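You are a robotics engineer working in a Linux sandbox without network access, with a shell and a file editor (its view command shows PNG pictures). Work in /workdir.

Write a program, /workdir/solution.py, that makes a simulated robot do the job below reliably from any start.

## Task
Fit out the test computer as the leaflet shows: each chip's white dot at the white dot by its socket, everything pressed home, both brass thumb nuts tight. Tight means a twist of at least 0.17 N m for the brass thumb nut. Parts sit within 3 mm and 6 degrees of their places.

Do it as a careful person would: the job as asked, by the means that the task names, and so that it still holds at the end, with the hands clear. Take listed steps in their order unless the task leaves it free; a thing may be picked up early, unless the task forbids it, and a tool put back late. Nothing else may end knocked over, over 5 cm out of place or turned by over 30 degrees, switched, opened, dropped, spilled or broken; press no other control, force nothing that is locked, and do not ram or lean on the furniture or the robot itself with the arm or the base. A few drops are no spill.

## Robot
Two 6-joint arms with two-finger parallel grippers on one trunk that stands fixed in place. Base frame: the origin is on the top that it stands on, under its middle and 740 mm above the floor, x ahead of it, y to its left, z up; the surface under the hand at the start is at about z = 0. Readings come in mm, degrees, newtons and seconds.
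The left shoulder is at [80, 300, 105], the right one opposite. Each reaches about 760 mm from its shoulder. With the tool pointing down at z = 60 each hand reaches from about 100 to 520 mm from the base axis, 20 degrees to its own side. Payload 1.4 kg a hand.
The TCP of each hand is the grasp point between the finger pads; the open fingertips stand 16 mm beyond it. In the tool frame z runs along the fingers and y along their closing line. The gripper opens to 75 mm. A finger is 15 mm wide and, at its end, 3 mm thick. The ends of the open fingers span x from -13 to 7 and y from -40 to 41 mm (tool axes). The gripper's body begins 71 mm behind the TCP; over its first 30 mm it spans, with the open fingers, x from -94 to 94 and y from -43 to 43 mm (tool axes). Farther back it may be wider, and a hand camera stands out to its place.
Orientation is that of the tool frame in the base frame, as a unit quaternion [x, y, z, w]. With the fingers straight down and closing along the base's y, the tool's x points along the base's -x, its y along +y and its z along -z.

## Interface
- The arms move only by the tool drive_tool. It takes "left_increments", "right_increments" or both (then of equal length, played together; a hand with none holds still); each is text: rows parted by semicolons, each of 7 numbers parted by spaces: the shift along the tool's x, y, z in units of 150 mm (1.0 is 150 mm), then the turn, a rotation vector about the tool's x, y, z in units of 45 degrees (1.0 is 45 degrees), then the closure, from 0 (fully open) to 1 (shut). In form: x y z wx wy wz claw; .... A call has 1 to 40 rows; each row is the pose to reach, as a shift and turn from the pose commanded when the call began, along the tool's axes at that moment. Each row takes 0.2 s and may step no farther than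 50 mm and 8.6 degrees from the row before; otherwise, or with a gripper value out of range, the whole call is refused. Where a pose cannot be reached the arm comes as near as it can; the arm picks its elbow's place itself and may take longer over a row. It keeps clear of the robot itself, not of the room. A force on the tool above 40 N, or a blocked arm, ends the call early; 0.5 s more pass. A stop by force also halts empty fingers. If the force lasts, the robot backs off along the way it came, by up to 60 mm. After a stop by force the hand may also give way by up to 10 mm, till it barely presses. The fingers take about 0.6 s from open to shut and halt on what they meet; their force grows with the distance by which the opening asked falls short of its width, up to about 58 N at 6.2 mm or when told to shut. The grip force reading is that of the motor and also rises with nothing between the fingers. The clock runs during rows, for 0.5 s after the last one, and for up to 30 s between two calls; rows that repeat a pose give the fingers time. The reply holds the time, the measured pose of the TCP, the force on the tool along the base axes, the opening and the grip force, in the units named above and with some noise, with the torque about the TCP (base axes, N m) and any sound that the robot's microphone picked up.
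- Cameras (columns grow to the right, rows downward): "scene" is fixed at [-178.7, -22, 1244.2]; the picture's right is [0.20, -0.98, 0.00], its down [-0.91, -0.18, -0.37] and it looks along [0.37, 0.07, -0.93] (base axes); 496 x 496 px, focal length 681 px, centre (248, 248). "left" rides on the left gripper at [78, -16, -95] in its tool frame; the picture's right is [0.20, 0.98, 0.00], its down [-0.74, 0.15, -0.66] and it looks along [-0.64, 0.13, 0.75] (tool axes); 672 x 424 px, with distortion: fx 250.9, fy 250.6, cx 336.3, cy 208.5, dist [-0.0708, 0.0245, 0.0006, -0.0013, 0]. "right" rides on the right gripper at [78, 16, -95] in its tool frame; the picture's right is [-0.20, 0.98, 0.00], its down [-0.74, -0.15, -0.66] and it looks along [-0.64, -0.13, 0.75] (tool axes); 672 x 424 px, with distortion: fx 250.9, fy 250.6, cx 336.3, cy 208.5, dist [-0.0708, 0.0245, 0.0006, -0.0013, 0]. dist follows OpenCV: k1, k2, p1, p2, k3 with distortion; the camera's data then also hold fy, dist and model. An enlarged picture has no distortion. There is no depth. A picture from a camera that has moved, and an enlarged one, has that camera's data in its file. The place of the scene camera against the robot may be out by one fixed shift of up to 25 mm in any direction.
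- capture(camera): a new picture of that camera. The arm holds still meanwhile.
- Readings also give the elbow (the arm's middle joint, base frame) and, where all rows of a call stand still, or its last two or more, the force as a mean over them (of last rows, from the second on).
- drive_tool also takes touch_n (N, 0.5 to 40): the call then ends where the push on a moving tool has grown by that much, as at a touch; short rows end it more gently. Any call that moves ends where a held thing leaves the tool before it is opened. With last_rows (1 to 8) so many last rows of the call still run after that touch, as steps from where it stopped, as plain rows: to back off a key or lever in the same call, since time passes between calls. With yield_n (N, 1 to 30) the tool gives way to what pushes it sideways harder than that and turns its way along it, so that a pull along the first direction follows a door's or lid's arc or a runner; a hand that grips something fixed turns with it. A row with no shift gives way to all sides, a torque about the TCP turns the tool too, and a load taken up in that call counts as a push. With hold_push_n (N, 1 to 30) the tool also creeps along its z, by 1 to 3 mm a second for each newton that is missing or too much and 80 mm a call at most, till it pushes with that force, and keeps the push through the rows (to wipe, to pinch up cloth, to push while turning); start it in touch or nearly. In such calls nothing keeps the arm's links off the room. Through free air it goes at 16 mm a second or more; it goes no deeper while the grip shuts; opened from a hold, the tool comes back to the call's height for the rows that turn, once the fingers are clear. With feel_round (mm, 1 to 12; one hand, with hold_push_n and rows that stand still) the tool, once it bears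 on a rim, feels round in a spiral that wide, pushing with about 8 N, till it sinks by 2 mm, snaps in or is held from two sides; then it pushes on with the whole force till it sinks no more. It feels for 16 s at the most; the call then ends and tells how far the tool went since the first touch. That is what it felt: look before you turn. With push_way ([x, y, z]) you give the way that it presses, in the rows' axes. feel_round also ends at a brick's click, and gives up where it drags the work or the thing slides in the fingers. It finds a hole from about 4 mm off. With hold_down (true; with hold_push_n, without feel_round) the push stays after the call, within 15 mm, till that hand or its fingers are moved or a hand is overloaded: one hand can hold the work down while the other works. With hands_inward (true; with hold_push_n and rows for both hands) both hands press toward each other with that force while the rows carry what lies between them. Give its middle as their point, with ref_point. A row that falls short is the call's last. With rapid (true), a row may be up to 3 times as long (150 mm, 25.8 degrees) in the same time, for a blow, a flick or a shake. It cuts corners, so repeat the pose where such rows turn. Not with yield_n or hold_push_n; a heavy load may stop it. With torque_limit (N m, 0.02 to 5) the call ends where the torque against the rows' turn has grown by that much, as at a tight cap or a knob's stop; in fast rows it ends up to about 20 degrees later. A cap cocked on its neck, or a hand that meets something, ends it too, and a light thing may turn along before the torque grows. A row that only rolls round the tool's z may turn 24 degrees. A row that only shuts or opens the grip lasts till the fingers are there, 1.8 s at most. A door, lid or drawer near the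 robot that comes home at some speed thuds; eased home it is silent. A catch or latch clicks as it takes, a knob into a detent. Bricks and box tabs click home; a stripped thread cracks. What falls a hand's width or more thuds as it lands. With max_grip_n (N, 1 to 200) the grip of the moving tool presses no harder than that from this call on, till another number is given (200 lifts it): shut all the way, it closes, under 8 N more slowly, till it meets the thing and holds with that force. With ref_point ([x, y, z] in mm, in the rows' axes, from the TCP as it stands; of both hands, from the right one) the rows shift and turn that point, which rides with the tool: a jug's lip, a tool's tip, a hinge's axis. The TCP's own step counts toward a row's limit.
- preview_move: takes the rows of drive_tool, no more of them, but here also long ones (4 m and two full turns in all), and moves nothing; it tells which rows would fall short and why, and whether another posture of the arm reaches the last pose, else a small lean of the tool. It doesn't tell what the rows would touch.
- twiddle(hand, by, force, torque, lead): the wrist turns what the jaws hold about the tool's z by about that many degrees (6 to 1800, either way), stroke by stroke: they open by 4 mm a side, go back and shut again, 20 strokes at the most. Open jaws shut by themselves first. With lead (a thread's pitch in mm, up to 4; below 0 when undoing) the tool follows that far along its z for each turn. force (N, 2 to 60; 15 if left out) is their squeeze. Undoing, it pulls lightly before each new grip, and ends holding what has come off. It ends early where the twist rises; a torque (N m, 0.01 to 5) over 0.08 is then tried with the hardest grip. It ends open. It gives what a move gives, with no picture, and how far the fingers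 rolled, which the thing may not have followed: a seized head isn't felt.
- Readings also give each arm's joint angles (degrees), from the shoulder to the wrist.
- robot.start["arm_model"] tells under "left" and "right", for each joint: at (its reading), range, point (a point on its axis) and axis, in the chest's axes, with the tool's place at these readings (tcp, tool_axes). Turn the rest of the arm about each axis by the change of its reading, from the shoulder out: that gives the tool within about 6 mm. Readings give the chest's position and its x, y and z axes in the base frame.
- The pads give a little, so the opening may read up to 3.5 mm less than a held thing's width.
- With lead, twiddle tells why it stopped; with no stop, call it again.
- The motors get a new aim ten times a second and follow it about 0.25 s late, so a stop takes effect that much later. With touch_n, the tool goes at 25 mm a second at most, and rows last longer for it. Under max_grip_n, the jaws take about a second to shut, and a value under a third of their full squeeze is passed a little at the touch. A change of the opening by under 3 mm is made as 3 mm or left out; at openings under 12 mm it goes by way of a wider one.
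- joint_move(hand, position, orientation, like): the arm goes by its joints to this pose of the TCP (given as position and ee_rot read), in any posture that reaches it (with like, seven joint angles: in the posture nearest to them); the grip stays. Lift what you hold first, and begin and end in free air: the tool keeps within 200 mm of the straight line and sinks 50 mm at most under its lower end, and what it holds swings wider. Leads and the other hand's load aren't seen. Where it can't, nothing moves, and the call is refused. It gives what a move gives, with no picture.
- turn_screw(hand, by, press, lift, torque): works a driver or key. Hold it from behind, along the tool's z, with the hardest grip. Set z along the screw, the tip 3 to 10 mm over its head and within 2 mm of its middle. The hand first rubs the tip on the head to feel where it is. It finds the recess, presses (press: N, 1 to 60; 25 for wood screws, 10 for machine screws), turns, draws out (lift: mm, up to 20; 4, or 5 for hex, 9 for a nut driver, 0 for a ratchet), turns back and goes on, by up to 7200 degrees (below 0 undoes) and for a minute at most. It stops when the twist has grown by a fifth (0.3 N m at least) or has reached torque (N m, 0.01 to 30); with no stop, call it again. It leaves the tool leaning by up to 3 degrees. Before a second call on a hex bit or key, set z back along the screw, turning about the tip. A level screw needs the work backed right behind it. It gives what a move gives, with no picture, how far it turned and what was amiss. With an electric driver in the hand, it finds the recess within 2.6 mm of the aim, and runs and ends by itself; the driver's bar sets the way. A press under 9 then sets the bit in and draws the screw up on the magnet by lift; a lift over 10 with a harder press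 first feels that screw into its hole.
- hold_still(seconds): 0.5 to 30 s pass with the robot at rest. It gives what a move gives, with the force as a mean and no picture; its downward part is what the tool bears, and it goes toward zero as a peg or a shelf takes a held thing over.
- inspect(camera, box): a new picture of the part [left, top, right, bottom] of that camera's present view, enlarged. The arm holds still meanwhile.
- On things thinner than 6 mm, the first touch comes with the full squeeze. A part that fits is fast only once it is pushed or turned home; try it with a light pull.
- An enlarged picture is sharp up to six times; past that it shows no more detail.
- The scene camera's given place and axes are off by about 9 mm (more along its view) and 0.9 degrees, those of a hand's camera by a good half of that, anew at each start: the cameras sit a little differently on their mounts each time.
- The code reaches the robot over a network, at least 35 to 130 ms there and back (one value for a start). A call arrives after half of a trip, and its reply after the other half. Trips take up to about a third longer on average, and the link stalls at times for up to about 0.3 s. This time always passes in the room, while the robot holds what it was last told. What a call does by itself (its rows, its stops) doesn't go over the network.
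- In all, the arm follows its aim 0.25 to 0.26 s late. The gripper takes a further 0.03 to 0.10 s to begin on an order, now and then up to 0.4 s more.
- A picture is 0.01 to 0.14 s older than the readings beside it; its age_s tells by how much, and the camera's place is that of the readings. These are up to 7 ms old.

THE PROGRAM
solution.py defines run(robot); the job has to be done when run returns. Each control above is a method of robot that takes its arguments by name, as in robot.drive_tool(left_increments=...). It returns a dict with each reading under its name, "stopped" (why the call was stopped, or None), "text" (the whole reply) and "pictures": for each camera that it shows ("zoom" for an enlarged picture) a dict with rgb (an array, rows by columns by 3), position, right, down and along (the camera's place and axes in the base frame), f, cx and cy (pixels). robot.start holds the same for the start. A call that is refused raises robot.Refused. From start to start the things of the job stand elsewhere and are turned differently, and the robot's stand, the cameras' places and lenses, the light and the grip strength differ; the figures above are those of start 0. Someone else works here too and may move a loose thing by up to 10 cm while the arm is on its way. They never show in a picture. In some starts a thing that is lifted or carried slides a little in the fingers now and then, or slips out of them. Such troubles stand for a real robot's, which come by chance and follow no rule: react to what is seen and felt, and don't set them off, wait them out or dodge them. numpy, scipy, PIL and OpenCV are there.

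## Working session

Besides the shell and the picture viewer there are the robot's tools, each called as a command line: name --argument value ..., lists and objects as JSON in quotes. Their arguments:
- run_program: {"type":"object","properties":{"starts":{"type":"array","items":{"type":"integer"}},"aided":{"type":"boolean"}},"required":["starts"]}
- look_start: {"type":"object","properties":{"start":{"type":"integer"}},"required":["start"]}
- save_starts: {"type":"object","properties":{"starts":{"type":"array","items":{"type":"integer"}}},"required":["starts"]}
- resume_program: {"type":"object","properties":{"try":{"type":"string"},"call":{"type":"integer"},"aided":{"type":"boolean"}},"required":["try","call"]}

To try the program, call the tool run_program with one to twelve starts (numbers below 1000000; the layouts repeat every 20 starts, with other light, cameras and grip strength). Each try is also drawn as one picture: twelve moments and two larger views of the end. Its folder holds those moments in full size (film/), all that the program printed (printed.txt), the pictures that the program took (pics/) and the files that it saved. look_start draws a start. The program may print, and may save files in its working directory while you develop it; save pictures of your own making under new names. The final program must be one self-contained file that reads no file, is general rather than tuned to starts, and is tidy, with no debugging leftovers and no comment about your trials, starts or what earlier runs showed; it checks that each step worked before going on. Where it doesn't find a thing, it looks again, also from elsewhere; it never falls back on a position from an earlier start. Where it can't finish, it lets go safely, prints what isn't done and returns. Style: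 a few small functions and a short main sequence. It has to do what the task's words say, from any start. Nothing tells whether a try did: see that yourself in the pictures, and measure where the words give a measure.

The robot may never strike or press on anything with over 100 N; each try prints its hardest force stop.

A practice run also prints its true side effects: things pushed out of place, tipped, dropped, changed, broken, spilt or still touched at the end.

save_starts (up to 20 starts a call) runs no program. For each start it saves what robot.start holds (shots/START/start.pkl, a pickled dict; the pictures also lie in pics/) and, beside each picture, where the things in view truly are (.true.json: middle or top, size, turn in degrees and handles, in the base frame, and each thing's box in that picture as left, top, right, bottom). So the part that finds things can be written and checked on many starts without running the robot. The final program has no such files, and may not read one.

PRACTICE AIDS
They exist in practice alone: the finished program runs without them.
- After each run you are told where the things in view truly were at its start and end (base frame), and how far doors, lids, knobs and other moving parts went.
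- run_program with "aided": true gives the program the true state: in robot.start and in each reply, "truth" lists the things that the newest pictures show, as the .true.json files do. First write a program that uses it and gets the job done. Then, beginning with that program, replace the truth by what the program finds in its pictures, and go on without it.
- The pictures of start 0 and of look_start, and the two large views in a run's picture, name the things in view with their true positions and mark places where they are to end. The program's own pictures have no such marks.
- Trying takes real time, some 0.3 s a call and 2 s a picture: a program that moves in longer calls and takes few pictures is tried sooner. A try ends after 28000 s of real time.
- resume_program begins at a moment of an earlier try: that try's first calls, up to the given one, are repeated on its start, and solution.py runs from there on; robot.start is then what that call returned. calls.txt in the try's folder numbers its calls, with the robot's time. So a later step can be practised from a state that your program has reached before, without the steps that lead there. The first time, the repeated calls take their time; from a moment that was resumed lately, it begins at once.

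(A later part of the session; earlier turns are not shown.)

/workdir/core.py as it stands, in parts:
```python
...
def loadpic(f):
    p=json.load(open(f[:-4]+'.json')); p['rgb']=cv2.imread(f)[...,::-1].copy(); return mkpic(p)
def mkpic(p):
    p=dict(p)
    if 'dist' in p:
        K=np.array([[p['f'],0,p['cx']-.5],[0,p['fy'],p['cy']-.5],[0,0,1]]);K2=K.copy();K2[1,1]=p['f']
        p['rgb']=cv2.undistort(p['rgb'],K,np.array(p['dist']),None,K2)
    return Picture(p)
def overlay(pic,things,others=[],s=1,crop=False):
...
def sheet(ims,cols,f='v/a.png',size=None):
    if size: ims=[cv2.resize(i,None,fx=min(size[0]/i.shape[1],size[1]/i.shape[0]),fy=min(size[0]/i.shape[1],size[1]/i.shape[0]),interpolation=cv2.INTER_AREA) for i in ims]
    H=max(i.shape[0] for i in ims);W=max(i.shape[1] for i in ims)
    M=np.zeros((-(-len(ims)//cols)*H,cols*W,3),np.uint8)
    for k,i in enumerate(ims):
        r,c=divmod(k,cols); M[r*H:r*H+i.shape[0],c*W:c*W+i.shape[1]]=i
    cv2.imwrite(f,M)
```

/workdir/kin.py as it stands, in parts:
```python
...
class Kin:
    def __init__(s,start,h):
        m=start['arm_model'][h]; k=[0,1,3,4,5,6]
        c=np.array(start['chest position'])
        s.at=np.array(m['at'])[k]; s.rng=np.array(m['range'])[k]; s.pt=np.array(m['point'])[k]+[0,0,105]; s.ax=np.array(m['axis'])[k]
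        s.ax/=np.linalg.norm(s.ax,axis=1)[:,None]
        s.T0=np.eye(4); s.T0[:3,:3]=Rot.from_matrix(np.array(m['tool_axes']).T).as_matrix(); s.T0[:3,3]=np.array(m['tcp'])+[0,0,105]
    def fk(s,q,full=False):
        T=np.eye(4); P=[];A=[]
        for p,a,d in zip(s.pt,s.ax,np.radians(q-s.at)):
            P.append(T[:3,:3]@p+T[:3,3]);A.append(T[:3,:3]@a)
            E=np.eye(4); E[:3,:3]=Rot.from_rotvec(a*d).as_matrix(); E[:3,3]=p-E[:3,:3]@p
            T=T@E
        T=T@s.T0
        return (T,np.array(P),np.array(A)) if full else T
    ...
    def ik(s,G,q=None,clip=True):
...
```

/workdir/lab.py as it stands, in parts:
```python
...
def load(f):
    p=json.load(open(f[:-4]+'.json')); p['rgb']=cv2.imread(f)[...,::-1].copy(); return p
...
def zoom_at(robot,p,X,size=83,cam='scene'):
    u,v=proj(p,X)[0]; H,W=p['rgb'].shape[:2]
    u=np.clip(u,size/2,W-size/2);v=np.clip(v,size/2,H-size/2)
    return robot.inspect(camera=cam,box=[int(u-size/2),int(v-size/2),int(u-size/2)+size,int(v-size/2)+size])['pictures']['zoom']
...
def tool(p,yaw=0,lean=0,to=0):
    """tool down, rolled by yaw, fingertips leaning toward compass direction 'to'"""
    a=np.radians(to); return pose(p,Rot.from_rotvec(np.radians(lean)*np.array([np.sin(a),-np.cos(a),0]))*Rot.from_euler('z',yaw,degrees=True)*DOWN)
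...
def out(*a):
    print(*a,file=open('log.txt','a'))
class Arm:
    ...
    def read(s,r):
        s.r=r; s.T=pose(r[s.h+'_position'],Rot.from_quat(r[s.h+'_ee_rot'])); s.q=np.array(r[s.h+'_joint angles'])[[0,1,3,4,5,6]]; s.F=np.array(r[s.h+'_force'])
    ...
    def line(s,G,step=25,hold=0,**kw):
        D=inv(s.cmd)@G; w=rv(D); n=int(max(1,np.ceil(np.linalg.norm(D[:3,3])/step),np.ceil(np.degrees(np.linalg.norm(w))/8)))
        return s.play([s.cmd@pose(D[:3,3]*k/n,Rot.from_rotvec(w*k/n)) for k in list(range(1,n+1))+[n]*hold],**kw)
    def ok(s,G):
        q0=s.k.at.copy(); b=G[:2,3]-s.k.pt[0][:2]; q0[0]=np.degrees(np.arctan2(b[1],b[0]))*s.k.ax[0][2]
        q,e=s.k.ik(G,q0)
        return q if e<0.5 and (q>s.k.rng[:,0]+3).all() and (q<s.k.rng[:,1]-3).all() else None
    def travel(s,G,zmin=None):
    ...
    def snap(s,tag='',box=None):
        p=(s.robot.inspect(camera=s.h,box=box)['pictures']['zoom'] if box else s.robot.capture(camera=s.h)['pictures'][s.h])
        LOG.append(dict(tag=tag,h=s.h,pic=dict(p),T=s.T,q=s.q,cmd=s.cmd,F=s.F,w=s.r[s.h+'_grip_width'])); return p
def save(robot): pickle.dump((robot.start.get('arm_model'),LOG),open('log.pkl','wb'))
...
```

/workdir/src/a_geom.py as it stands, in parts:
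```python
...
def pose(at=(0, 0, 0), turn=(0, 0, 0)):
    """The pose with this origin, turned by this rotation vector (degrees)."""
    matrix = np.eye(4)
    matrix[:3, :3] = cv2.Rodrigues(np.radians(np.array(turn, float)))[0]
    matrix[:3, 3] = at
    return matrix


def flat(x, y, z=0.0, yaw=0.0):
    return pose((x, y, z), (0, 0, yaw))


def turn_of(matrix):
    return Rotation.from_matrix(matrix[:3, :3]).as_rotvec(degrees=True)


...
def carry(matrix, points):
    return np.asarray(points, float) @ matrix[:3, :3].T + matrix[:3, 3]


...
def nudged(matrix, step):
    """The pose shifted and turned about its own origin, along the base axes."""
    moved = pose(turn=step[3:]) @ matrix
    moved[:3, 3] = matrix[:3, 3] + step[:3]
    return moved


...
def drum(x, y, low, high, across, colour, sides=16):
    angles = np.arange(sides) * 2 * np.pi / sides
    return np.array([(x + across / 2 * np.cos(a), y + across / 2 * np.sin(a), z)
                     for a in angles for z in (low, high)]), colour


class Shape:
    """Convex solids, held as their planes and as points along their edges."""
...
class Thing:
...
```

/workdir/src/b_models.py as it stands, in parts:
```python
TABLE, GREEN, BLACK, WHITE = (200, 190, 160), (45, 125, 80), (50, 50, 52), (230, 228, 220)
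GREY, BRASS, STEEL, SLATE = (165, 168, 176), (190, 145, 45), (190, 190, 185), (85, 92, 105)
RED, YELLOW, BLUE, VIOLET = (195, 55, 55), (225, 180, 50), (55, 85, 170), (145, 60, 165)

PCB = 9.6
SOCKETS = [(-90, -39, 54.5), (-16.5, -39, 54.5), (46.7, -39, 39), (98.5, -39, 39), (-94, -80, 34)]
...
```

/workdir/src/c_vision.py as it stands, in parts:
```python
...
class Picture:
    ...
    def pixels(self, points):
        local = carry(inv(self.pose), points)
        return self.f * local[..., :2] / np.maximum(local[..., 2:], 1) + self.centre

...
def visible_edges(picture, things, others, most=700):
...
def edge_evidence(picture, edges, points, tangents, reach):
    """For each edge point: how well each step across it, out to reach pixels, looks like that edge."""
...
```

View /workdir/v/a.png

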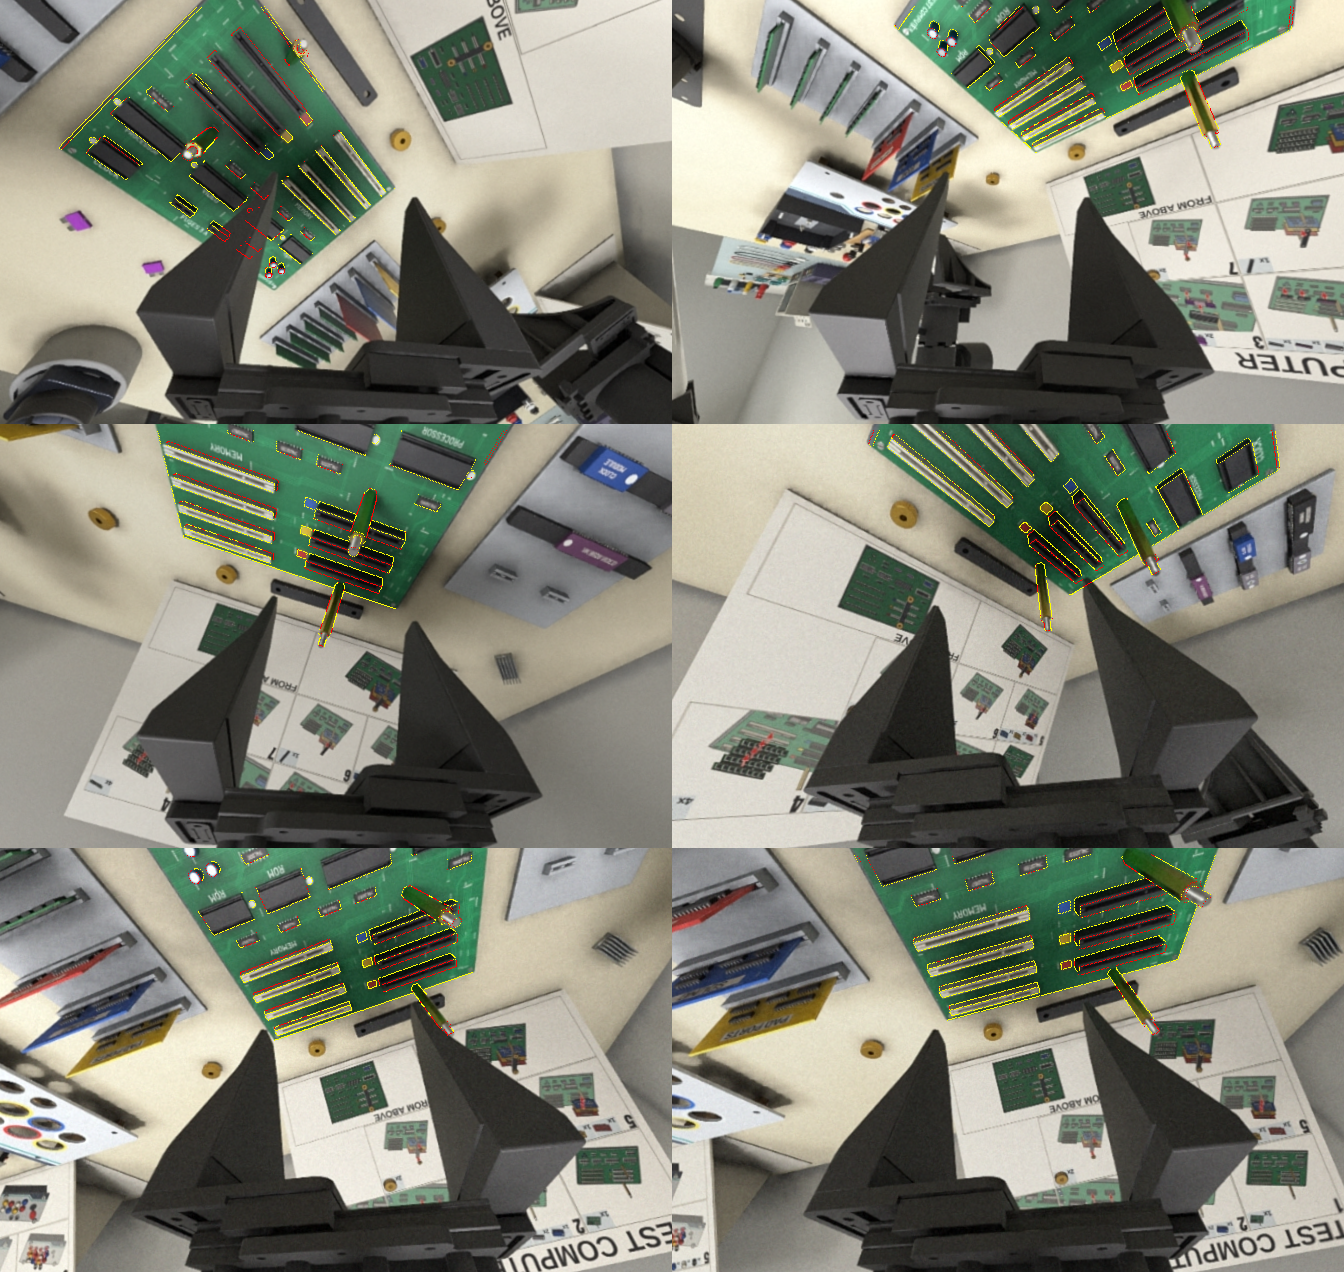

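```bash
cd /workdir; cat > ba.py <<'E'
from core import *
class Par:
    def __init__(s): s.v={}; s.v0={}; s.sig={}
    def __call__(s,n,v,sig=2.0):
        if n not in s.v: s.v[n]=s.v0[n]=float(v); s.sig[n]=sig
        return s.v[n]
def adjust(fn,views,iters=4,spacing=1.0,P=None,minscore=0.4,show=True):
    """views: list of dict(pic, pose, others(list), doubt, frame)"""
    P=P or Par(); fn(P); names=list(P.v)
    for it in range(iters):
        sol=fn(P); sh=Shape(sol,spacing); C0=[c for c,_ in sol]; dC=[]
        for n in names:
            P.v[n]+=0.01; dC.append([(c-c0)/0.01 for (c,_),c0 in zip(fn(P),C0)]); P.v[n]-=0.01
        # each sample moves as the blend of the two corners of its edge
        D=np.zeros((len(sh.points),len(names),3))
        for si,c in enumerate(C0):
            rows=np.flatnonzero(sh.owner==si)
            if not len(rows): continue
            rel=c[None]-sh.points[rows][:,None]; al=np.einsum('nkc,nc->nk',rel,sh.tangents[rows]); on=norm(rel-al[...,None]*sh.tangents[rows][:,None],axis=2)<1e-3
            a=np.where(on,al,1e9).argmin(1); b=np.where(on,al,-1e9).argmax(1); r=np.arange(len(rows)); t=(-al[r,a]/(al[r,b]-al[r,a]))[:,None]
            for k in range(len(names)): D[rows,k]=dC[k][si][a]*(1-t)+dC[k][si][b]*t
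        H=np.diag([1/P.sig[n]**2 for n in names]); g=H@np.array([P.v0[n]-P.v[n] for n in names]); sc=[]
        for v in views:
            th=Thing(sh,v['pose']); pic=v['pic']; doubt=v.get('doubt',(5,5,5,3,3,3))
            for reach in (v.get('reach',(25,10)) if it==0 else ())+(5,):
                f=fit(pic,[th],v.get('others',[]),doubt,pic.pose if v.get('cam') else None,reach); th.pose=f.motion@th.pose
            v['pose']=th.pose; v['score']=f.score; v['thing']=th; sc.append(f.score)
            if f.score<minscore: continue
            e=visible_edges(pic,[th],v.get('others',[]),2000); span=max(2,int(v.get('span',5))-it)
            px,n,off,st=edge_evidence(pic,e,e.points,e.tangents,span); ch=(st*np.exp(-.5*(off/(.7*span))**2)).argmax(1)[:,None]; off,st=(np.take_along_axis(a,ch,1)[:,0] for a in (off,st))
            loc=carry(inv(pic.pose),e.points); pull=np.c_[n,-(n*loc[:,:2]).sum(1)/loc[:,2]]*pic.f/loc[:,2:]; pull=pull@pic.pose[:3,:3].T@th.pose[:3,:3]
            Jp=np.c_[pull,np.radians(np.cross(carry(inv(th.pose),e.points),pull))]; Jg=np.einsum('nkc,nc->nk',D[e.source[:,1]],pull)
            w=st/(1+(off/(0.35*span))**2)*0.3
            A=Jp.T@(Jp*w[:,None])+np.diag(1/np.array(doubt,float)**2); Bm=Jp.T@(Jg*w[:,None])
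            H+=Jg.T@(Jg*w[:,None])-Bm.T@np.linalg.solve(A,Bm); g+=Jg.T@(w*off)-Bm.T@np.linalg.solve(A,Jp.T@(w*off))
        d=np.linalg.solve(H,g)
        for n,x in zip(names,d): P.v[n]+=x
        if show: print('it',it,'mean score %.2f'%np.mean(sc),'used',sum(s>=minscore for s in sc),'/',len(sc),'max step %.2f'%abs(d).max())
    sd=np.sqrt(np.diag(inv(H)))
    if show: print('  '.join(f'{n}={P.v[n]:.2f}'+(f'(±{s:.1f})' if s>0.15 else '') for n,s in zip(names,sd)))
    return P
E
cat > ba_board.py <<'E'
from ba import *
def board(P):
    PCB=P('pcb',9.6,0.001); L=P('L',250,0.001)
    S=[(P(f'sx{i}',x),P('sy',-39) if i<4 else P('sy4',-80),P(f'sl{l}',l)) for i,(x,y,l) in enumerate(SOCKETS0)]
    return ([box(0,0,P('b0',0),P('b1',6),P('bl',256),P('bw',212),SLATE),box(0,0,P('p0',8),PCB,L,P('W',206),GREEN)]
    +[box(x,y,PCB,P('sh',15.5),l,P('sw',20),BLACK) for x,y,l in S]
    +[drum(x-l/2-P('do',3.4),y+P('dy',0),PCB,PCB+P('dh',0.1),P('dd',5.5),WHITE) for x,y,l in S]
    +[box(P(f'fx{x}',x),P('fy',-78),PCB,P('fh',19.6),P('fl',23),P('fw',7),BLACK) for x in (-26.5,16.5)]
    +[box(P('mx',69.3),P('my',14.7)+P('mp',24.6)*k,PCB,P('mh',17.6),P('ml',94.5),P('mw',7.5),WHITE) for k in range(4)]
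    +[box(P('cx',-56.7),P('cy',20.3)+P('cp',26.7)*k,PCB,P('ch',24.6),P('cl',80.5),P('cw',9),BLACK) for k in range(3)]
    +[box(P('qx',-8.3),P('qy',20.3)+P('qp',26.7)*k,PCB,PCB+.1,P('ql',10),P('qw',8),c) for k,c in enumerate((BLUE,YELLOW,RED))]
    +[box(P(f'ix{i}',x),P(f'iy{y}',y),PCB,P('ih',13),P('il',19.4),P('iw',6.5),BLACK) for i,(x,y) in enumerate(((-102,-12.5),(-18.5,-14.4),(14,-14.4),(53,-14.4),(93.5,-14.4),(57,-67.6),(57,-82)))]
    +[drum(P(f'kx{i}',x),P(f'ky{i}',y),PCB,P('kh',21),P('kd',8),(40,60,130)) for i,(x,y) in enumerate(((90,-69.6),(104.4,-69.6),(97.2,-84)))]
    +[drum(P('px',-56.7),P(f'py{y}',y),PCB,P('ph',85),P('pd',11),(120,115,35),6) for y in (-3,97)]
    +[drum(P('px',-56.7),P(f'py{y}',y),P('ph',85),P('th',100),P('td',6),STEEL) for y in (-3,97)])
SOCKETS0=[(-90,-39,54.5),(-16.5,-39,54.5),(46.7,-39,39),(98.5,-39,39),(-94,-80,34)]
def find_board(pic):
    best=None
    xs,ys=np.meshgrid(np.arange(50,550,3.),np.arange(-250,550,3.)); m=pic.pixels(np.stack([xs,ys,xs*0+10],-1)).astype(np.float32)
    o=cv2.remap(pic.rgb,m[...,0],m[...,1],1).astype(float); g=((o[...,1]>1.4*o[...,0])&(o[...,1]>1.1*o[...,2])).astype(np.uint8)
    g=cv2.morphologyEx(g,cv2.MORPH_CLOSE,np.ones((9,9))); n,lab,stt,_=cv2.connectedComponentsWithStats(g); k=1+stt[1:,4].argmax()
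    (cx,cy),(w,h),a=cv2.minAreaRect(np.c_[xs[lab==k],ys[lab==k]].astype(np.float32)); return flat(cx,cy,0,(a+45)%90-45-90)
if __name__=='__main__':
    views=[]
    for run,idx in (('005_start6',range(1,7)),('005_start16',range(1,7)),('003_start0',[8]),('005_start9',[1,2,3,4,5])):
        pic=loadpic(f'runs/{run}/pics/{idx[0]:03d}_zoom.png'); T=find_board(pic); best=None
        cands=[T] if '9' not in run[-1] else [flat(x,y,0,a) for x in (290,310,330) for y in (0,20,40) for a in (-98,-90,-82)]
        for T in cands:
            th=Thing(BOARD,T)
            for r in (30,12,5): f=fit(pic,[th],[],(10,10,3,.5,.5,4),None,r); th.pose=f.motion@th.pose
            if best is None or f.score>best[0]: best=f.score,th.pose
        print(run,best[0],best[1][:3,3],turn_of(best[1]))
        for i in idx: views.append(dict(pic=loadpic(f'runs/{run}/pics/{i:03d}_zoom.png'),pose=best[1],doubt=(3,3,3,.5,.5,1),reach=(10,),span=7))
    am,LOG=pickle.load(open('runs/007_start6/log.pkl','rb'))
    for i in (0,12,13,18,20): views.append(dict(pic=mkpic(LOG[i]['pic']),pose=flat(323.5,36,0,-89.8),cam=1,doubt=(10,10,10,4,4,4),reach=(60,30,12),span=7))
    am,LOG=pickle.load(open('runs/006_start6/log.pkl','rb'))
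    for l in LOG[:28:2]+LOG[41:69:2]: views.append(dict(pic=mkpic(l['pic']),pose=flat(323.5,36,0,-89.8),cam=1,doubt=(10,10,10,4,4,4),reach=(30,12,12),span=3))
    P=adjust(board,views,6,1.2,minscore=0.4)
    print(np.array([v['score'] for v in views]))
    sheet([overlay(views[i]['pic'],[views[i]['thing']],s=1) for i in (1,4,14,19,20,22)],3,size=(560,496))
E
python3 ba_board.py
```

```text
005_start6 0.7232472324723247 [323.75  36.11  -2.88] [  0.98   0.48 -89.68]
005_start16 0.31093279839518556 [307.83  25.65  -3.19] [ -0.52   0.29 -89.34]
003_start0 0.6761565836298933 [295.59  34.98  -0.39] [ -0.72   0.95 -90.62]
005_start9 0.3870967741935484 [324.46  39.15  -5.26] [ -0.84   0.54 -88.43]
it 0 mean score 0.54 used 38 / 51 max step 2.53
it 1 mean score 0.64 used 43 / 51 max step 1.84
it 2 mean score 0.69 used 46 / 51 max step 0.39
it 3 mean score 0.69 used 46 / 51 max step 0.22
it 4 mean score 0.70 used 45 / 51 max step 0.37
it 5 mean score 0.70 used 47 / 51 max step 0.48
pcb=9.60  L=250.00  sx0=-89.46  sy=-38.87  sl54.5=53.93  sx1=-16.42  sx2=46.55  sl39=38.59  sx3=98.45  sx4=-93.51  sy4=-79.41  sl34=33.35  b0=-4.34  b1=3.98  bl=257.68  bw=212.58  p0=5.74  W=204.99  sh=14.84  sw=19.63  do=3.87  dy=0.25  dh=0.32(±0.2)  dd=5.28  fx-26.5=-26.54  fy=-77.10  fh=19.09  fl=22.29  fw=8.05  fx16.5=16.06  mx=68.97  my=14.43  mp=24.39  mh=17.50  ml=93.81  mw=7.74  cx=-55.98  cy=20.18  cp=26.37  ch=21.41  cl=79.20  cw=9.12  qx=-8.24  qy=20.29  qp=26.40  ql=10.23  qw=8.27  ix0=-101.73  iy-12.5=-12.10  ih=12.02  il=19.41  iw=6.13  ix1=-18.50  iy-14.4=-14.11  ix2=14.06  ix3=52.66  ix4=93.47  ix5=56.60  iy-67.6=-66.94  ix6=56.68  iy-82=-81.13  kx0=89.32(±0.2)  ky0=-69.12(±0.2)  kh=21.35(±0.5)  kd=8.02(±0.2)  kx1=103.63(±0.3)  ky1=-69.14(±0.2)  kx2=96.44(±0.2)  ky2=-83.35(±0.2)  px=-55.96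  py-3=-3.10  ph=82.92(±0.3)  pd=9.93  py97=96.17  th=99.46(±0.3)  td=5.67
[0.84 0.83 0.8  0.84 0.78 0.82 0.6  0.74 0.64 0.97 0.4  0.77 0.87 0.59 0.72 0.46 0.92 0.75 0.62 0.92 0.58 0.85 0.25 0.71 0.61 0.66 0.76 0.77 0.68 0.71 0.8  0.81 0.75 0.79 0.79 0.75 0.76 0.33 0.75
 0.79 0.26 0.31 0.62 0.79 0.89 0.69 0.74 0.7  0.8  0.69 0.41]
```

View /workdir/v/a.png

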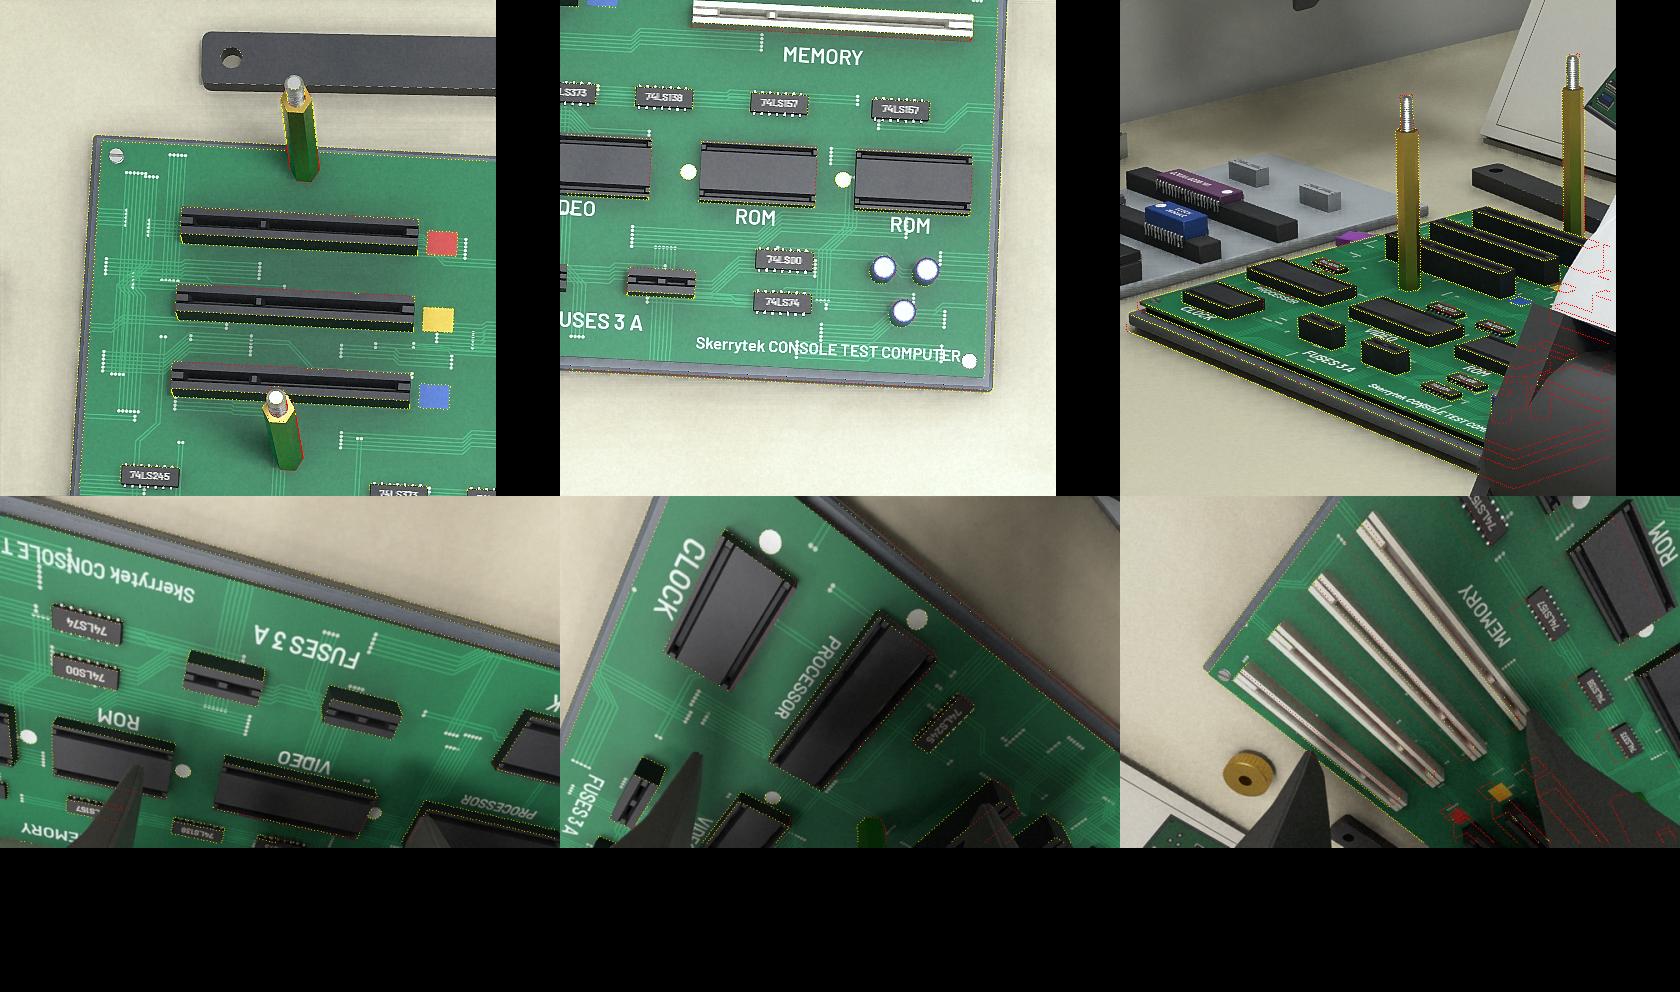

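```bash
cd /workdir; python3 - <<'E'
s=open('src/b_models.py').read()
i=s.index('PCB = 9.6')
s=s[:i]+'''PCB = 13.6
SOCKETS = [(-88, -38, 53), (-16, -38, 53), (46, -38, 38), (97, -38, 38), (-92, -78, 33)]
BOARD = Shape(
    [box(0, 0, 0, 8, 254, 210, SLATE), box(0, 0, 12, PCB, 246, 202, GREEN)]
    + [box(x, y, PCB, 18.7, length, 19.4, BLACK) for x, y, length in SOCKETS]
    + [drum(x - length / 2 - 3.8, y, PCB, PCB + 0.1, 5.2, WHITE) for x, y, length in SOCKETS]
    + [box(x, -76, PCB, 23, 22, 8, BLACK) for x in (-26, 16)]
    + [box(68, 14 + 24 * k, PCB, 21.5, 92.3, 7.6, WHITE) for k in range(4)]
    + [box(-55, 20 + 26 * k, PCB, 25.4, 78, 9, BLACK) for k in range(3)]
    + [box(-8, 20 + 26 * k, PCB, PCB + 0.1, 10, 8, colour) for k, colour in enumerate((BLUE, YELLOW, RED))]
    + [box(x, y, PCB, 16, 19, 6, BLACK) for x, y in
       ((-100, -12), (-18, -14), (14, -14), (52, -14), (92, -14), (56, -66), (56, -80))]
    + [drum(x, y, PCB, 25, 8, (40, 60, 130)) for x, y in ((88, -68), (102, -68), (95, -82))]
    + [drum(-55, y, PCB, 86, 10, (120, 115, 35), 6) for y in (-3, 95)]
    + [drum(-55, y, 86, 101, 5.8, STEEL) for y in (-3, 95)], 1.2)
'''
open('src/b_models.py','w').write(s)
s=open('ba_board.py').read()
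i=s.index('def board(P)');j=s.index('def find_board')
s=s[:i]+'''def board(P):
    PCB=13.6; sc=P('scale',0,0.001)
    S=[(x+P('sdx',0),y+P('sdy',0),P(f'sl{l}',l)) for i,(x,y,l) in enumerate(SOCKETS)]
    return ([box(0,0,P('b0',0),P('b1',8),P('bl',254),P('bw',210),SLATE),box(0,0,P('p0',12),PCB,P('L',246),P('W',202),GREEN)]
    +[box(x,y,PCB,P('sh',18.7),l,P('sw',19.4),BLACK) for x,y,l in S]
    +[drum(x-l/2-P('do',3.8),y+P('dy',0),PCB,PCB+.1,P('dd',5.2),WHITE) for x,y,l in S]
    +[box(x+P('fdx',0),P('fy',-76),PCB,P('fh',23),P('fl',22),P('fw',8),BLACK) for x in (-26,16)]
    +[box(P('mx',68),P('my',14)+24*k,PCB,P('mh',21.5),P('ml',92.3),P('mw',7.6),WHITE) for k in range(4)]
    +[box(P('cx',-55),P('cy',20)+26*k,PCB,P('ch',25.4),P('cl',78),P('cw',9),BLACK) for k in range(3)]
    +[box(-8,20+26*k,PCB,PCB+.1,P('ql',10),P('qw',8),c) for k,c in enumerate((BLUE,YELLOW,RED))]
    +[box(x,y,PCB,P('ih',16),P('il',19),P('iw',6),BLACK) for x,y in ((-100, -12), (-18, -14), (14, -14), (52, -14), (92, -14), (56, -66), (56, -80))]
    +[drum(x,y,PCB,P('kh',25),P('kd',8),(40,60,130)) for x,y in ((88, -68), (102, -68), (95, -82))]
    +[drum(P('px',-55),P(f'py{y}',y),PCB,P('ph',86),P('pd',10),(120,115,35),6) for y in (-3,95)]
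    +[drum(P('px',-55),P(f'py{y}',y),P('ph',86),P('th',101),P('td',5.8),STEEL) for y in (-3,95)])
'''+s[j:]
s=s.replace("minscore=0.4","minscore=0.55").replace("span=7","span=5")
open('ba_board.py','w').write(s)
E
python3 ba_board.py
cat > t2.py <<'E'
from core import *
from kin import Kin
am,LOG=pickle.load(open('runs/006_start6/log.pkl','rb'))
B=Thing(BOARD,flat(323.5,36,0,-89.8))
rng=np.random.default_rng(0); res=[]
for i,l in enumerate(LOG):
    pic=mkpic(l['pic']); P0=pic.pose.copy(); best=None
    for k in range(12):
        pic.pose=P0.copy() if k==0 else nudged(P0,rng.normal(size=6)*[8,8,8,2,2,2])
        for reach in (30,12,6,4):
            f=fit(pic,[B],[],(10,10,10,4,4,4),pic.pose,reach); pic.pose=inv(f.motion)@pic.pose
        if best is None or f.score>best[0]: best=f.score,pic.pose.copy(),f.weight
        if best[0]>0.66: break
    res.append(dict(h=l['h'],tag=l['tag'],q=l['q'],T=l['T'],cmd=l['cmd'],F=l['F'],P0=P0,P=best[1],score=best[0],W=best[2],tries=k))
print([(round(r['score'],2),r['tries']) for r in res if r['tries']])
pickle.dump((am,res),open('cal6.pkl','wb'))
E
python3 t2.py
```

```text
005_start6 0.8543233082706767 [320.09  35.96  10.85] [  1.13   0.01 -89.63]
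005_start16 0.8449691991786448 [312.92  29.08 -14.71] [ -0.87  -0.17 -89.35]
003_start0 0.8406747891283973 [291.05  34.49   9.05] [ -0.25  -0.24 -90.58]
005_start9 0.5873893805309734 [315.97  30.25  -3.05] [ -0.19  -1.22 -90.12]
it 0 mean score 0.71 used 45 / 51 max step 1.76
it 1 mean score 0.73 used 45 / 51 max step 0.52
it 2 mean score 0.72 used 45 / 51 max step 0.21
it 3 mean score 0.72 used 45 / 51 max step 0.13
it 4 mean score 0.72 used 44 / 51 max step 0.11
it 5 mean score 0.73 used 45 / 51 max step 0.11
scale=0.00  sdx=-0.03  sdy=-0.24  sl53=53.16  sl38=37.89  sl33=32.83  b0=-0.27  b1=8.11  bl=253.70  bw=209.46  p0=9.72  L=246.06  W=202.00  sh=18.74  sw=19.45  do=3.80  dy=0.22  dd=5.24  fdx=-0.02  fy=-75.98  fh=22.97  fl=21.94  fw=7.95  mx=68.01  my=14.06  mh=21.95  ml=92.11  mw=7.57  cx=-55.02  cy=19.90  ch=25.25  cl=78.00  cw=9.01  ql=10.11  qw=8.16  ih=15.97  il=19.12  iw=6.20  kh=25.71(±0.6)  kd=7.86  px=-54.99  py-3=-3.04  ph=86.00(±0.3)  pd=9.86  py95=94.91  th=102.53(±0.3)  td=5.72
[0.81 0.84 0.79 0.75 0.66 0.81 0.85 0.92 0.79 0.96 0.89 0.87 0.86 0.55 0.72 0.48 0.91 0.77 0.74 0.92 0.57 0.87 0.73 0.7  0.2  0.69 0.74 0.78 0.68 0.71 0.8  0.83 0.76 0.79 0.79 0.76 0.76 0.42 0.75
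 0.79 0.29 0.46 0.62 0.79 0.88 0.68 0.72 0.69 0.81 0.69 0.36]
[(0.62, 11), (0.67, 4), (0.58, 11), (0.71, 1), (0.78, 3), (0.79, 1), (0.79, 4), (0.8, 5), (0.62, 11), (0.65, 11), (0.7, 2), (0.67, 1), (0.7, 2)]
```

```bash
cd /workdir; cat > t3.py <<'E'
from core import *
from kin import Kin
am,res=pickle.load(open('cal6.pkl','rb'))
for h in ('left','right'):
    K=Kin({'arm_model':am,'chest position':0},h); R=[r for r in res if r['h']==h and r['score']>0.6]
    HE=np.mean([inv(r['T'])@r['P0'] for r in R],0); HE=pose(HE[:3,3],turn_of(HE)); print(h,'HE',HE[:3,3],turn_of(HE))
    for r in R:
        r['q']=K.ik(r['P0']@inv(HE),r['q'],False)[0]; T,P,A=K.fk(r['q'],True); r['J']=np.vstack([np.radians(np.cross(A,T[:3,3]-P).T),A.T]); r['T']=T
        # gravity torque with point masses
        pts=[(P[1]+P[2])/2,P[2],(P[2]+P[3])/2,P[3],P[4],carry(T,[5,0,-100])]; ms=[.8,.6,.5,.35,.35,.9]; first=[1,1,2,2,3,5]
        r['tau']=np.array([sum(m*np.cross(p-P[j],[0,0,-9.81e-3])@A[j] for p,m,f in zip(pts,ms,first) if f>=j) for j in range(6)])
        r['e']=K.ik(r['cmd'],r['q'],False)[0]-r['q']
    C=[r for r in R if r['tag']=='cal']
    def resid(x,S,mode):
        o=[]
        for r in S:
            dq=x[:6]+(x[18:24]*r['tau'] if 'g' in mode else 0)+(x[24:30]*np.sign(r['tau']) if 's' in mode else 0)+((x[30:36]*np.sin(np.radians(r['q']))+x[36:42]*np.cos(np.radians(r['q']))) if 'w' in mode else 0)
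            pred=pose(x[12:15],x[15:18])@K.fk(r['q']+dq); act=r['P']@inv(HE@pose(x[6:9],x[9:12]))
            o.append(gap(pred,act))
        return np.array(o)
    for mode in ('','g','gs','gw'):
        sig=np.r_[[3]*6,[5]*3,[1]*3,[10,10,1,.1,.1,1],[1]*6,[1]*6,[1]*12]
        s=least_squares(lambda x:np.r_[(resid(x,C,mode)/[1,1,1,.3,.3,.3]).ravel(),x/sig],np.zeros(42)); o=resid(s.x,C,mode)
        print(repr(mode),'rms',o.std(0),'dq',s.x[:6],'he',s.x[6:12],'base',s.x[12:18],'\n     g',s.x[18:24],'s',s.x[24:30],'w',s.x[30:] if 'w' in mode else '')
        if mode=='g': xg=s.x
    S=[r for r in R if r['tag']!='cal']
    for r,o in zip(S,resid(xg,S,'g')): print(r['tag'],o,'joint',np.linalg.solve(r['J'],o),'cmd-meas',r['e'])
E
python3 t3.py
```

```text
left HE [ 77.36 -16.09 -94.26] [-34.36 -27.95  74.64]
'' rms [0.7  0.82 0.87 0.3  0.22 0.21] dq [-0.77  0.72 -0.3  -1.17 -1.91  2.23] he [-5.29 -4.04 -4.16  0.07  0.28  0.45] base [ 0.15  7.98 -0.03  0.28 -0.22  0.16] 
     g [0. 0. 0. 0. 0. 0.] s [0. 0. 0. 0. 0. 0.] w 
'g' rms [0.68 0.74 0.86 0.26 0.19 0.2 ] dq [-0.72 -0.44  0.03 -1.24 -1.87  2.39] he [-5.25 -4.5  -3.82  0.26  0.35  0.5 ] base [ 1.78  7.18  0.05  0.2  -0.22  0.06] 
     g [-0.    0.1   0.01  0.48  0.64  0.58] s [0. 0. 0. 0. 0. 0.] w 
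'gs' rms [0.66 0.75 0.86 0.25 0.19 0.19] dq [-0.73 -0.37  0.02 -1.22 -1.88  2.39] he [-5.24 -4.55 -3.75  0.25  0.35  0.5 ] base [ 1.71  7.23  0.07  0.2  -0.22  0.06] 
     g [-0.    0.09  0.01  0.48  0.82  0.71] s [ 0.   -0.04  0.   -0.   -0.09 -0.02] w 
'gw' rms [0.67 0.73 0.85 0.25 0.19 0.19] dq [-0.81  0.36 -0.22 -0.98 -1.75  2.44] he [-5.25 -4.87 -3.27  0.19  0.33  0.49] base [ 2.    6.92 -0.01  0.18 -0.22  0.06] 
     g [0.   0.03 0.1  0.3  0.41 0.38] s [ 0.  0. -0. -0.  0.  0.] w [ 0.12  0.33 -0.26 -0.11 -0.11 -0.1   0.01 -0.54  0.01  0.22  0.32 -0.08]
base [ 1.1   1.26  0.11 -0.05 -0.03  0.07] joint [-0.3   0.01 -0.03 -0.02 -0.08 -0.22] cmd-meas [ 0.18 -0.47  0.25 -0.35 -0.19 -0.25]
back0+4 [ 0.28 -0.04  0.31 -0.05 -0.02 -0.19] joint [-0.04  0.04 -0.12  0.03 -0.09 -0.22] cmd-meas [-0.13 -0.02 -0.26  0.03 -0.02  0.04]
back0-4 [ 0.98  1.03  0.05 -0.03  0.    0.02] joint [-0.25  0.05 -0.06  0.01 -0.08 -0.21] cmd-meas [ 0.13  0.05 -0.21  0.06 -0.12  0.01]
back1+4 [ 1.05  0.91  0.08 -0.05 -0.01 -0.  ] joint [-0.25  0.06 -0.09 -0.   -0.1  -0.23] cmd-meas [ 0.16 -0.41  0.18  0.07 -0.09  0.04]
back1-4 [ 0.47  0.05  0.32 -0.04 -0.03 -0.16] joint [-0.06  0.07 -0.14  0.04 -0.08 -0.21] cmd-meas [ 0.18  0.41  0.02 -0.01 -0.09 -0.02]
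back2+4 [ 1.02  0.89  0.17 -0.03  0.01  0.02] joint [-0.24  0.08 -0.13  0.05 -0.08 -0.21] cmd-meas [-0.11  0.41 -0.58  0.03 -0.14 -0.13]
back2-4 [ 1.24  1.12  0.39 -0.07 -0.14  0.14] joint [-0.27 -0.06 -0.01 -0.09 -0.01 -0.12] cmd-meas [-0.17  0.13  0.14  0.06 -0.06  0.02]
back3+4 [ 0.52  0.29  0.06 -0.02  0.03 -0.16] joint [-0.11  0.1  -0.13  0.05 -0.1  -0.26] cmd-meas [ 0.02  0.11 -0.15 -0.16 -0.02  0.02]
back3-4 [ 0.78  0.62  0.33 -0.04 -0.03 -0.04] joint [-0.17  0.04 -0.11  0.03 -0.07 -0.2 ] cmd-meas [-0.11  0.04 -0.12  0.3  -0.09 -0.01]
back4+4 [ 0.4   0.44  0.2   0.02 -0.06 -0.1 ] joint [-0.08  0.   -0.05  0.02  0.   -0.18] cmd-meas [-0.01  0.   -0.   -0.04 -0.26  0.  ]
back4-4 [ 0.25  0.    0.37 -0.1   0.05 -0.19] joint [-0.08  0.07 -0.15  0.08 -0.17 -0.24] cmd-meas [ 0.04  0.03 -0.07  0.02  0.29 -0.05]
back5+4 [ 0.95  0.8  -0.   -0.13  0.07  0.04] joint [-0.28  0.07 -0.07 -0.01 -0.2  -0.2 ] cmd-meas [-0.17  0.04  0.06 -0.23  0.01 -0.12]
back5-4 [ 0.21 -0.59 -0.02 -0.01 -0.   -0.25] joint [ 0.06  0.13 -0.15  0.02 -0.05 -0.18] cmd-meas [ 0.17  0.1  -0.13 -0.01  0.12  0.17]
right HE [ 78.08  16.33 -94.42] [-29.5  -36.23  96.73]
'' rms [0.86 0.95 0.9  0.28 0.16 0.17] dq [-0.14  0.47  0.63  0.85  1.93  1.11] he [-0.9   2.5   3.72 -0.52  0.23  0.57] base [10.36  4.59 -0.61 -0.18 -0.27  0.56] 
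     g [0. 0. 0. 0. 0. 0.] s [0. 0. 0. 0. 0. 0.] w 
'g' rms [0.74 0.99 0.85 0.27 0.16 0.16] dq [-0.17 -0.16  0.73  0.76  1.94  1.14] he [-0.81  1.94  4.18 -0.35  0.22  0.53] base [10.69  5.27 -0.58 -0.16 -0.27  0.59] 
     g [ 0.    0.05 -0.01  0.56  0.4   0.27] s [0. 0. 0. 0. 0. 0.] w 
'gs' rms [0.72 0.99 0.84 0.27 0.16 0.16] dq [-0.18 -0.14  0.65  0.7   1.94  1.12] he [-0.79  1.91  4.26 -0.37  0.23  0.53] base [10.58  5.35 -0.57 -0.16 -0.27  0.58] 
     g [ 0.    0.05 -0.01  0.55  0.63  0.35] s [ 0.   -0.02  0.07  0.08 -0.13 -0.01] w 
'gw' rms [0.71 0.97 0.84 0.27 0.14 0.15] dq [0.19 0.35 0.12 0.7  1.55 1.11] he [-0.81  2.54  3.85 -0.32  0.23  0.53] base [ 9.73  3.83 -0.35 -0.15 -0.26  0.56] 
     g [-0.    0.06 -0.01  0.62  0.33  0.38] s [-0. -0. -0. -0. -0.  0.] w [-0.6  -0.21  0.24  0.07  0.43  0.17  0.23 -0.11 -0.05 -0.22  0.37  0.11]
base [-0.16  0.21  0.79 -0.15 -0.12 -0.04] joint [ 0.13  0.04 -0.26  0.23  0.23  0.11] cmd-meas [-0.23 -0.39  0.05 -0.15 -0.18  0.02]
back0+4 [-0.83  0.56  0.64 -0.12 -0.15  0.02] joint [ 0.23 -0.06 -0.08  0.11  0.23  0.16] cmd-meas [-0.16 -0.28  0.27 -0.25 -0.    0.05]
back0-4 [ 0.22 -0.34  1.14 -0.13 -0.1  -0.26] joint [ 0.02  0.01 -0.29  0.29  0.22  0.23] cmd-meas [ 0.21 -0.27  0.33 -0.42  0.06 -0.02]
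back1+4 [ 0.38 -0.65  0.85 -0.15 -0.07 -0.28] joint [-0.03  0.01 -0.24  0.27  0.22  0.21] cmd-meas [ 0.13 -0.8   0.6  -0.38  0.07 -0.04]
back1-4 [-0.08  0.16  0.65 -0.13 -0.11 -0.17] joint [ 0.11  0.03 -0.21  0.19  0.24  0.23] cmd-meas [ 0.07  0.17  0.31 -0.23 -0.04 -0.1 ]
back2+4 [ 0.31 -0.48  1.   -0.07 -0.17 -0.25] joint [-0.   -0.09 -0.11  0.13  0.22  0.19] cmd-meas [-0.07  0.21 -0.18 -0.1  -0.08 -0.14]
back2-4 [ 0.26 -0.44  0.99 -0.06 -0.09 -0.27] joint [-0.03 -0.04 -0.18  0.2   0.16  0.22] cmd-meas [-0.12 -0.15  0.61 -0.36 -0.22 -0.09]
back3+4 [ 0.5  -0.23  0.92 -0.15 -0.04 -0.24] joint [-0.01  0.13 -0.42  0.35  0.19  0.19] cmd-meas [-0.11 -0.03  0.21 -0.43 -0.05 -0.13]
back3-4 [ 0.67 -0.2   0.98 -0.13 -0.06 -0.28] joint [-0.02  0.13 -0.42  0.33  0.19  0.22] cmd-meas [-0.13 -0.07  0.12 -0.   -0.08 -0.14]
back4+4 [ 0.32 -0.4   0.74 -0.17 -0.19 -0.19] joint [ 0.04 -0.03 -0.16  0.15  0.3   0.16] cmd-meas [-0.09 -0.13  0.22 -0.1  -0.34 -0.16]
back4-4 [-0.47  0.38  1.16 -0.04 -0.07 -0.1 ] joint [ 0.13 -0.01 -0.25  0.25  0.13  0.2 ] cmd-meas [ 0.04 -0.18  0.22 -0.14  0.23  0.06]
back5+4 [-0.44  0.35  1.13 -0.12 -0.06 -0.15] joint [ 0.14  0.04 -0.33  0.33  0.19  0.25] cmd-meas [ 0.04 -0.17  0.21 -0.08  0.11 -0.04]
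back5-4 [-0.19  0.32  1.13 -0.13 -0.08 -0.15] joint [ 0.13  0.07 -0.37  0.32  0.21  0.23] cmd-meas [-0.01 -0.15  0.32 -0.29 -0.04  0.29]
```

```bash
cd /workdir; cat > solution.py <<'E'
import sys; sys.path.insert(0,'/workdir')
from lab import *
def run(robot):
    R=Arm(robot,'right'); p=robot.start['pictures']['scene']
    P=np.array([250,-420,165.]); d=P-p['position']; az=np.degrees(np.arctan2(d[1],d[0])); el=np.degrees(np.arctan2(-d[2],np.hypot(*d[:2])))
    out(az,el)
    for claw in (0,1):
      R.claw=claw
      for yaw in (az-90,az,az-180):
        G=tool(P,yaw,el,az+180) 
        if R.ok(G) is None: G=tool(P,yaw,0,0)
        if R.travel(G) is None: out('no',yaw); continue
        R.line(G,hold=3)
        z=zoom_at(robot,p,(R.T@[10,0,-80,1])[:3],130); LOG.append(dict(pic=dict(z),T=R.T,q=R.q,w=R.r['right_grip_width'],tag='side'))
    R.travel(tool([200,-450,160],-60))
    for c in (0,0.4,0.75,1):
        R.claw=c; R.line(R.cmd,hold=4); R.snap('fingers',[0,0,672,424]); R.snap('fingers',[200,130,472,302])
    save(robot)
E
cat > t4.py <<'E'
from core import *
import sys
am,LOG=pickle.load(open(sys.argv[1]+'/log.pkl','rb'))
ims=[]
for l in LOG:
    if l['tag']!='side': continue
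    pic=mkpic(l['pic']); T=l['T']; v=T[:3,:3].T@(T[:3,3]-pic.pose[:3,3]); v/=norm(v); print(v,l['w'])
    a,b=np.meshgrid(np.arange(-110,110,.45),np.arange(-190,30,.45))
    X=np.stack([a,0*a,b],-1) if abs(v[1])>abs(v[0]) else np.stack([0*a,a,b],-1)
    m=pic.pixels(carry(T,X)).astype(np.float32); o=cv2.remap(pic.rgb[...,::-1],m[...,0],m[...,1],cv2.INTER_CUBIC); o=(255*(o/255.)**.6).astype(np.uint8)
    for g in range(-100,101,20):
        o[:,int((g+110)/.45)]=(0,200,200); cv2.putText(o,str(g),(int((g+110)/.45),12),0,.35,(0,0,255))
    for g in range(-180,21,20):
        o[int((g+190)/.45)]=(0,200,200); cv2.putText(o,str(g),(0,int((g+190)/.45)),0,.35,(0,0,255))
    ims.append(o)
sheet(ims,3)
sheet([(255*(l['pic']['rgb'][...,::-1]/255.)**.6).astype(np.uint8) for l in LOG if l['tag']=='fingers'][:8][0:8:1][:2]+[(255*(l['pic']['rgb'][...,::-1]/255.)**.6).astype(np.uint8) for l in LOG if l['tag']=='fingers'][4:8],2,'v/b.png')
E
```

```text
(no output)
```

run_program --starts '[9]'

```text
start 9: the program ran to its end; ended at 34 s after 25 calls; force stops 0; side effects: none; picture: runs/008_start9/film.png
truly, at the start (base frame, mm): card clamp bar middle [466.0, 159.0, 4.0], turned 174.0 degrees; processor chip middle [240.0, 222.0, 16.0], turned -90.0 degrees; video chip middle [330.0, 263.0, 16.0], turned 90.0 degrees; test rom chip middle [240.0, 296.0, 16.0], turned 90.0 degrees; test rom chip middle [285.0, 289.0, 16.0], turned -90.0 degrees; clock chip middle [285.0, 221.0, 18.0], turned -90.0 degrees; heat sink middle [340.0, 380.0, 6.0], turned 10.0 degrees; blade fuse middle [363.0, 181.0, 3.0], turned -69.0 degrees; memory module middle [208.0, -200.0, 20.0], turned -102.0 degrees; memory module middle [235.0, -206.0, 20.0], turned -102.0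 degrees; memory module middle [262.0, -211.0, 20.0], turned -102.0 degrees; blue plug-in card middle [331.0, -225.0, 41.0], turned -102.0 degrees; yellow plug-in card middle [364.0, -232.0, 41.0], turned -102.0 degrees; red plug-in card middle [297.0, -219.0, 41.0], turned -102.0 degrees; brass thumb nut middle [456.0, -41.0, 7.0], turned 53.0 degrees; brass thumb nut middle [453.0, -93.0, 7.0], turned -10.0 degrees
truly, at the end (base frame, mm): card clamp bar middle [466.0, 159.0, 4.0], turned 174.0 degrees; processor chip middle [240.0, 222.0, 16.0], turned -90.0 degrees; video chip middle [330.0, 263.0, 16.0], turned 90.0 degrees; test rom chip middle [240.0, 296.0, 16.0], turned 90.0 degrees; test rom chip middle [285.0, 289.0, 16.0], turned -90.0 degrees; clock chip middle [285.0, 221.0, 18.0], turned -90.0 degrees; heat sink middle [340.0, 380.0, 6.0], turned 10.0 degrees; blade fuse middle [363.0, 181.0, 3.0], turned -69.0 degrees; memory module middle [208.0, -200.0, 20.0], turned -102.0 degrees; memory module middle [235.0, -206.0, 20.0], turned -102.0 degrees; memory module middle [262.0, -211.0, 20.0], turned -102.0 degrees; blue plug-in card middle [331.0, -225.0, 41.0], turned -102.0 degrees; yellow plug-in card middle [364.0, -232.0, 41.0], turned -102.0 degrees; red plug-in card middle [297.0, -219.0, 41.0], turned -102.0 degrees; brass thumb nut middle [456.0, -41.0, 7.0], turned 53.0 degrees; chip holder middle [315.0, 255.0, 8.0], turned -90.0 degrees
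```

```bash
cd /workdir; cat runs/008_start9/log.txt; python3 t4.py runs/008_start9
```

```text
36.09557193148631 17.92394355483873
no -143.90442806851368
no -143.90442806851368
[-0.01  0.95  0.31] 75.0
[-0.95  0.01  0.31] 75.0
[-0.01  0.95  0.31] 0.0
[-0.95  0.    0.31] 0.0
```

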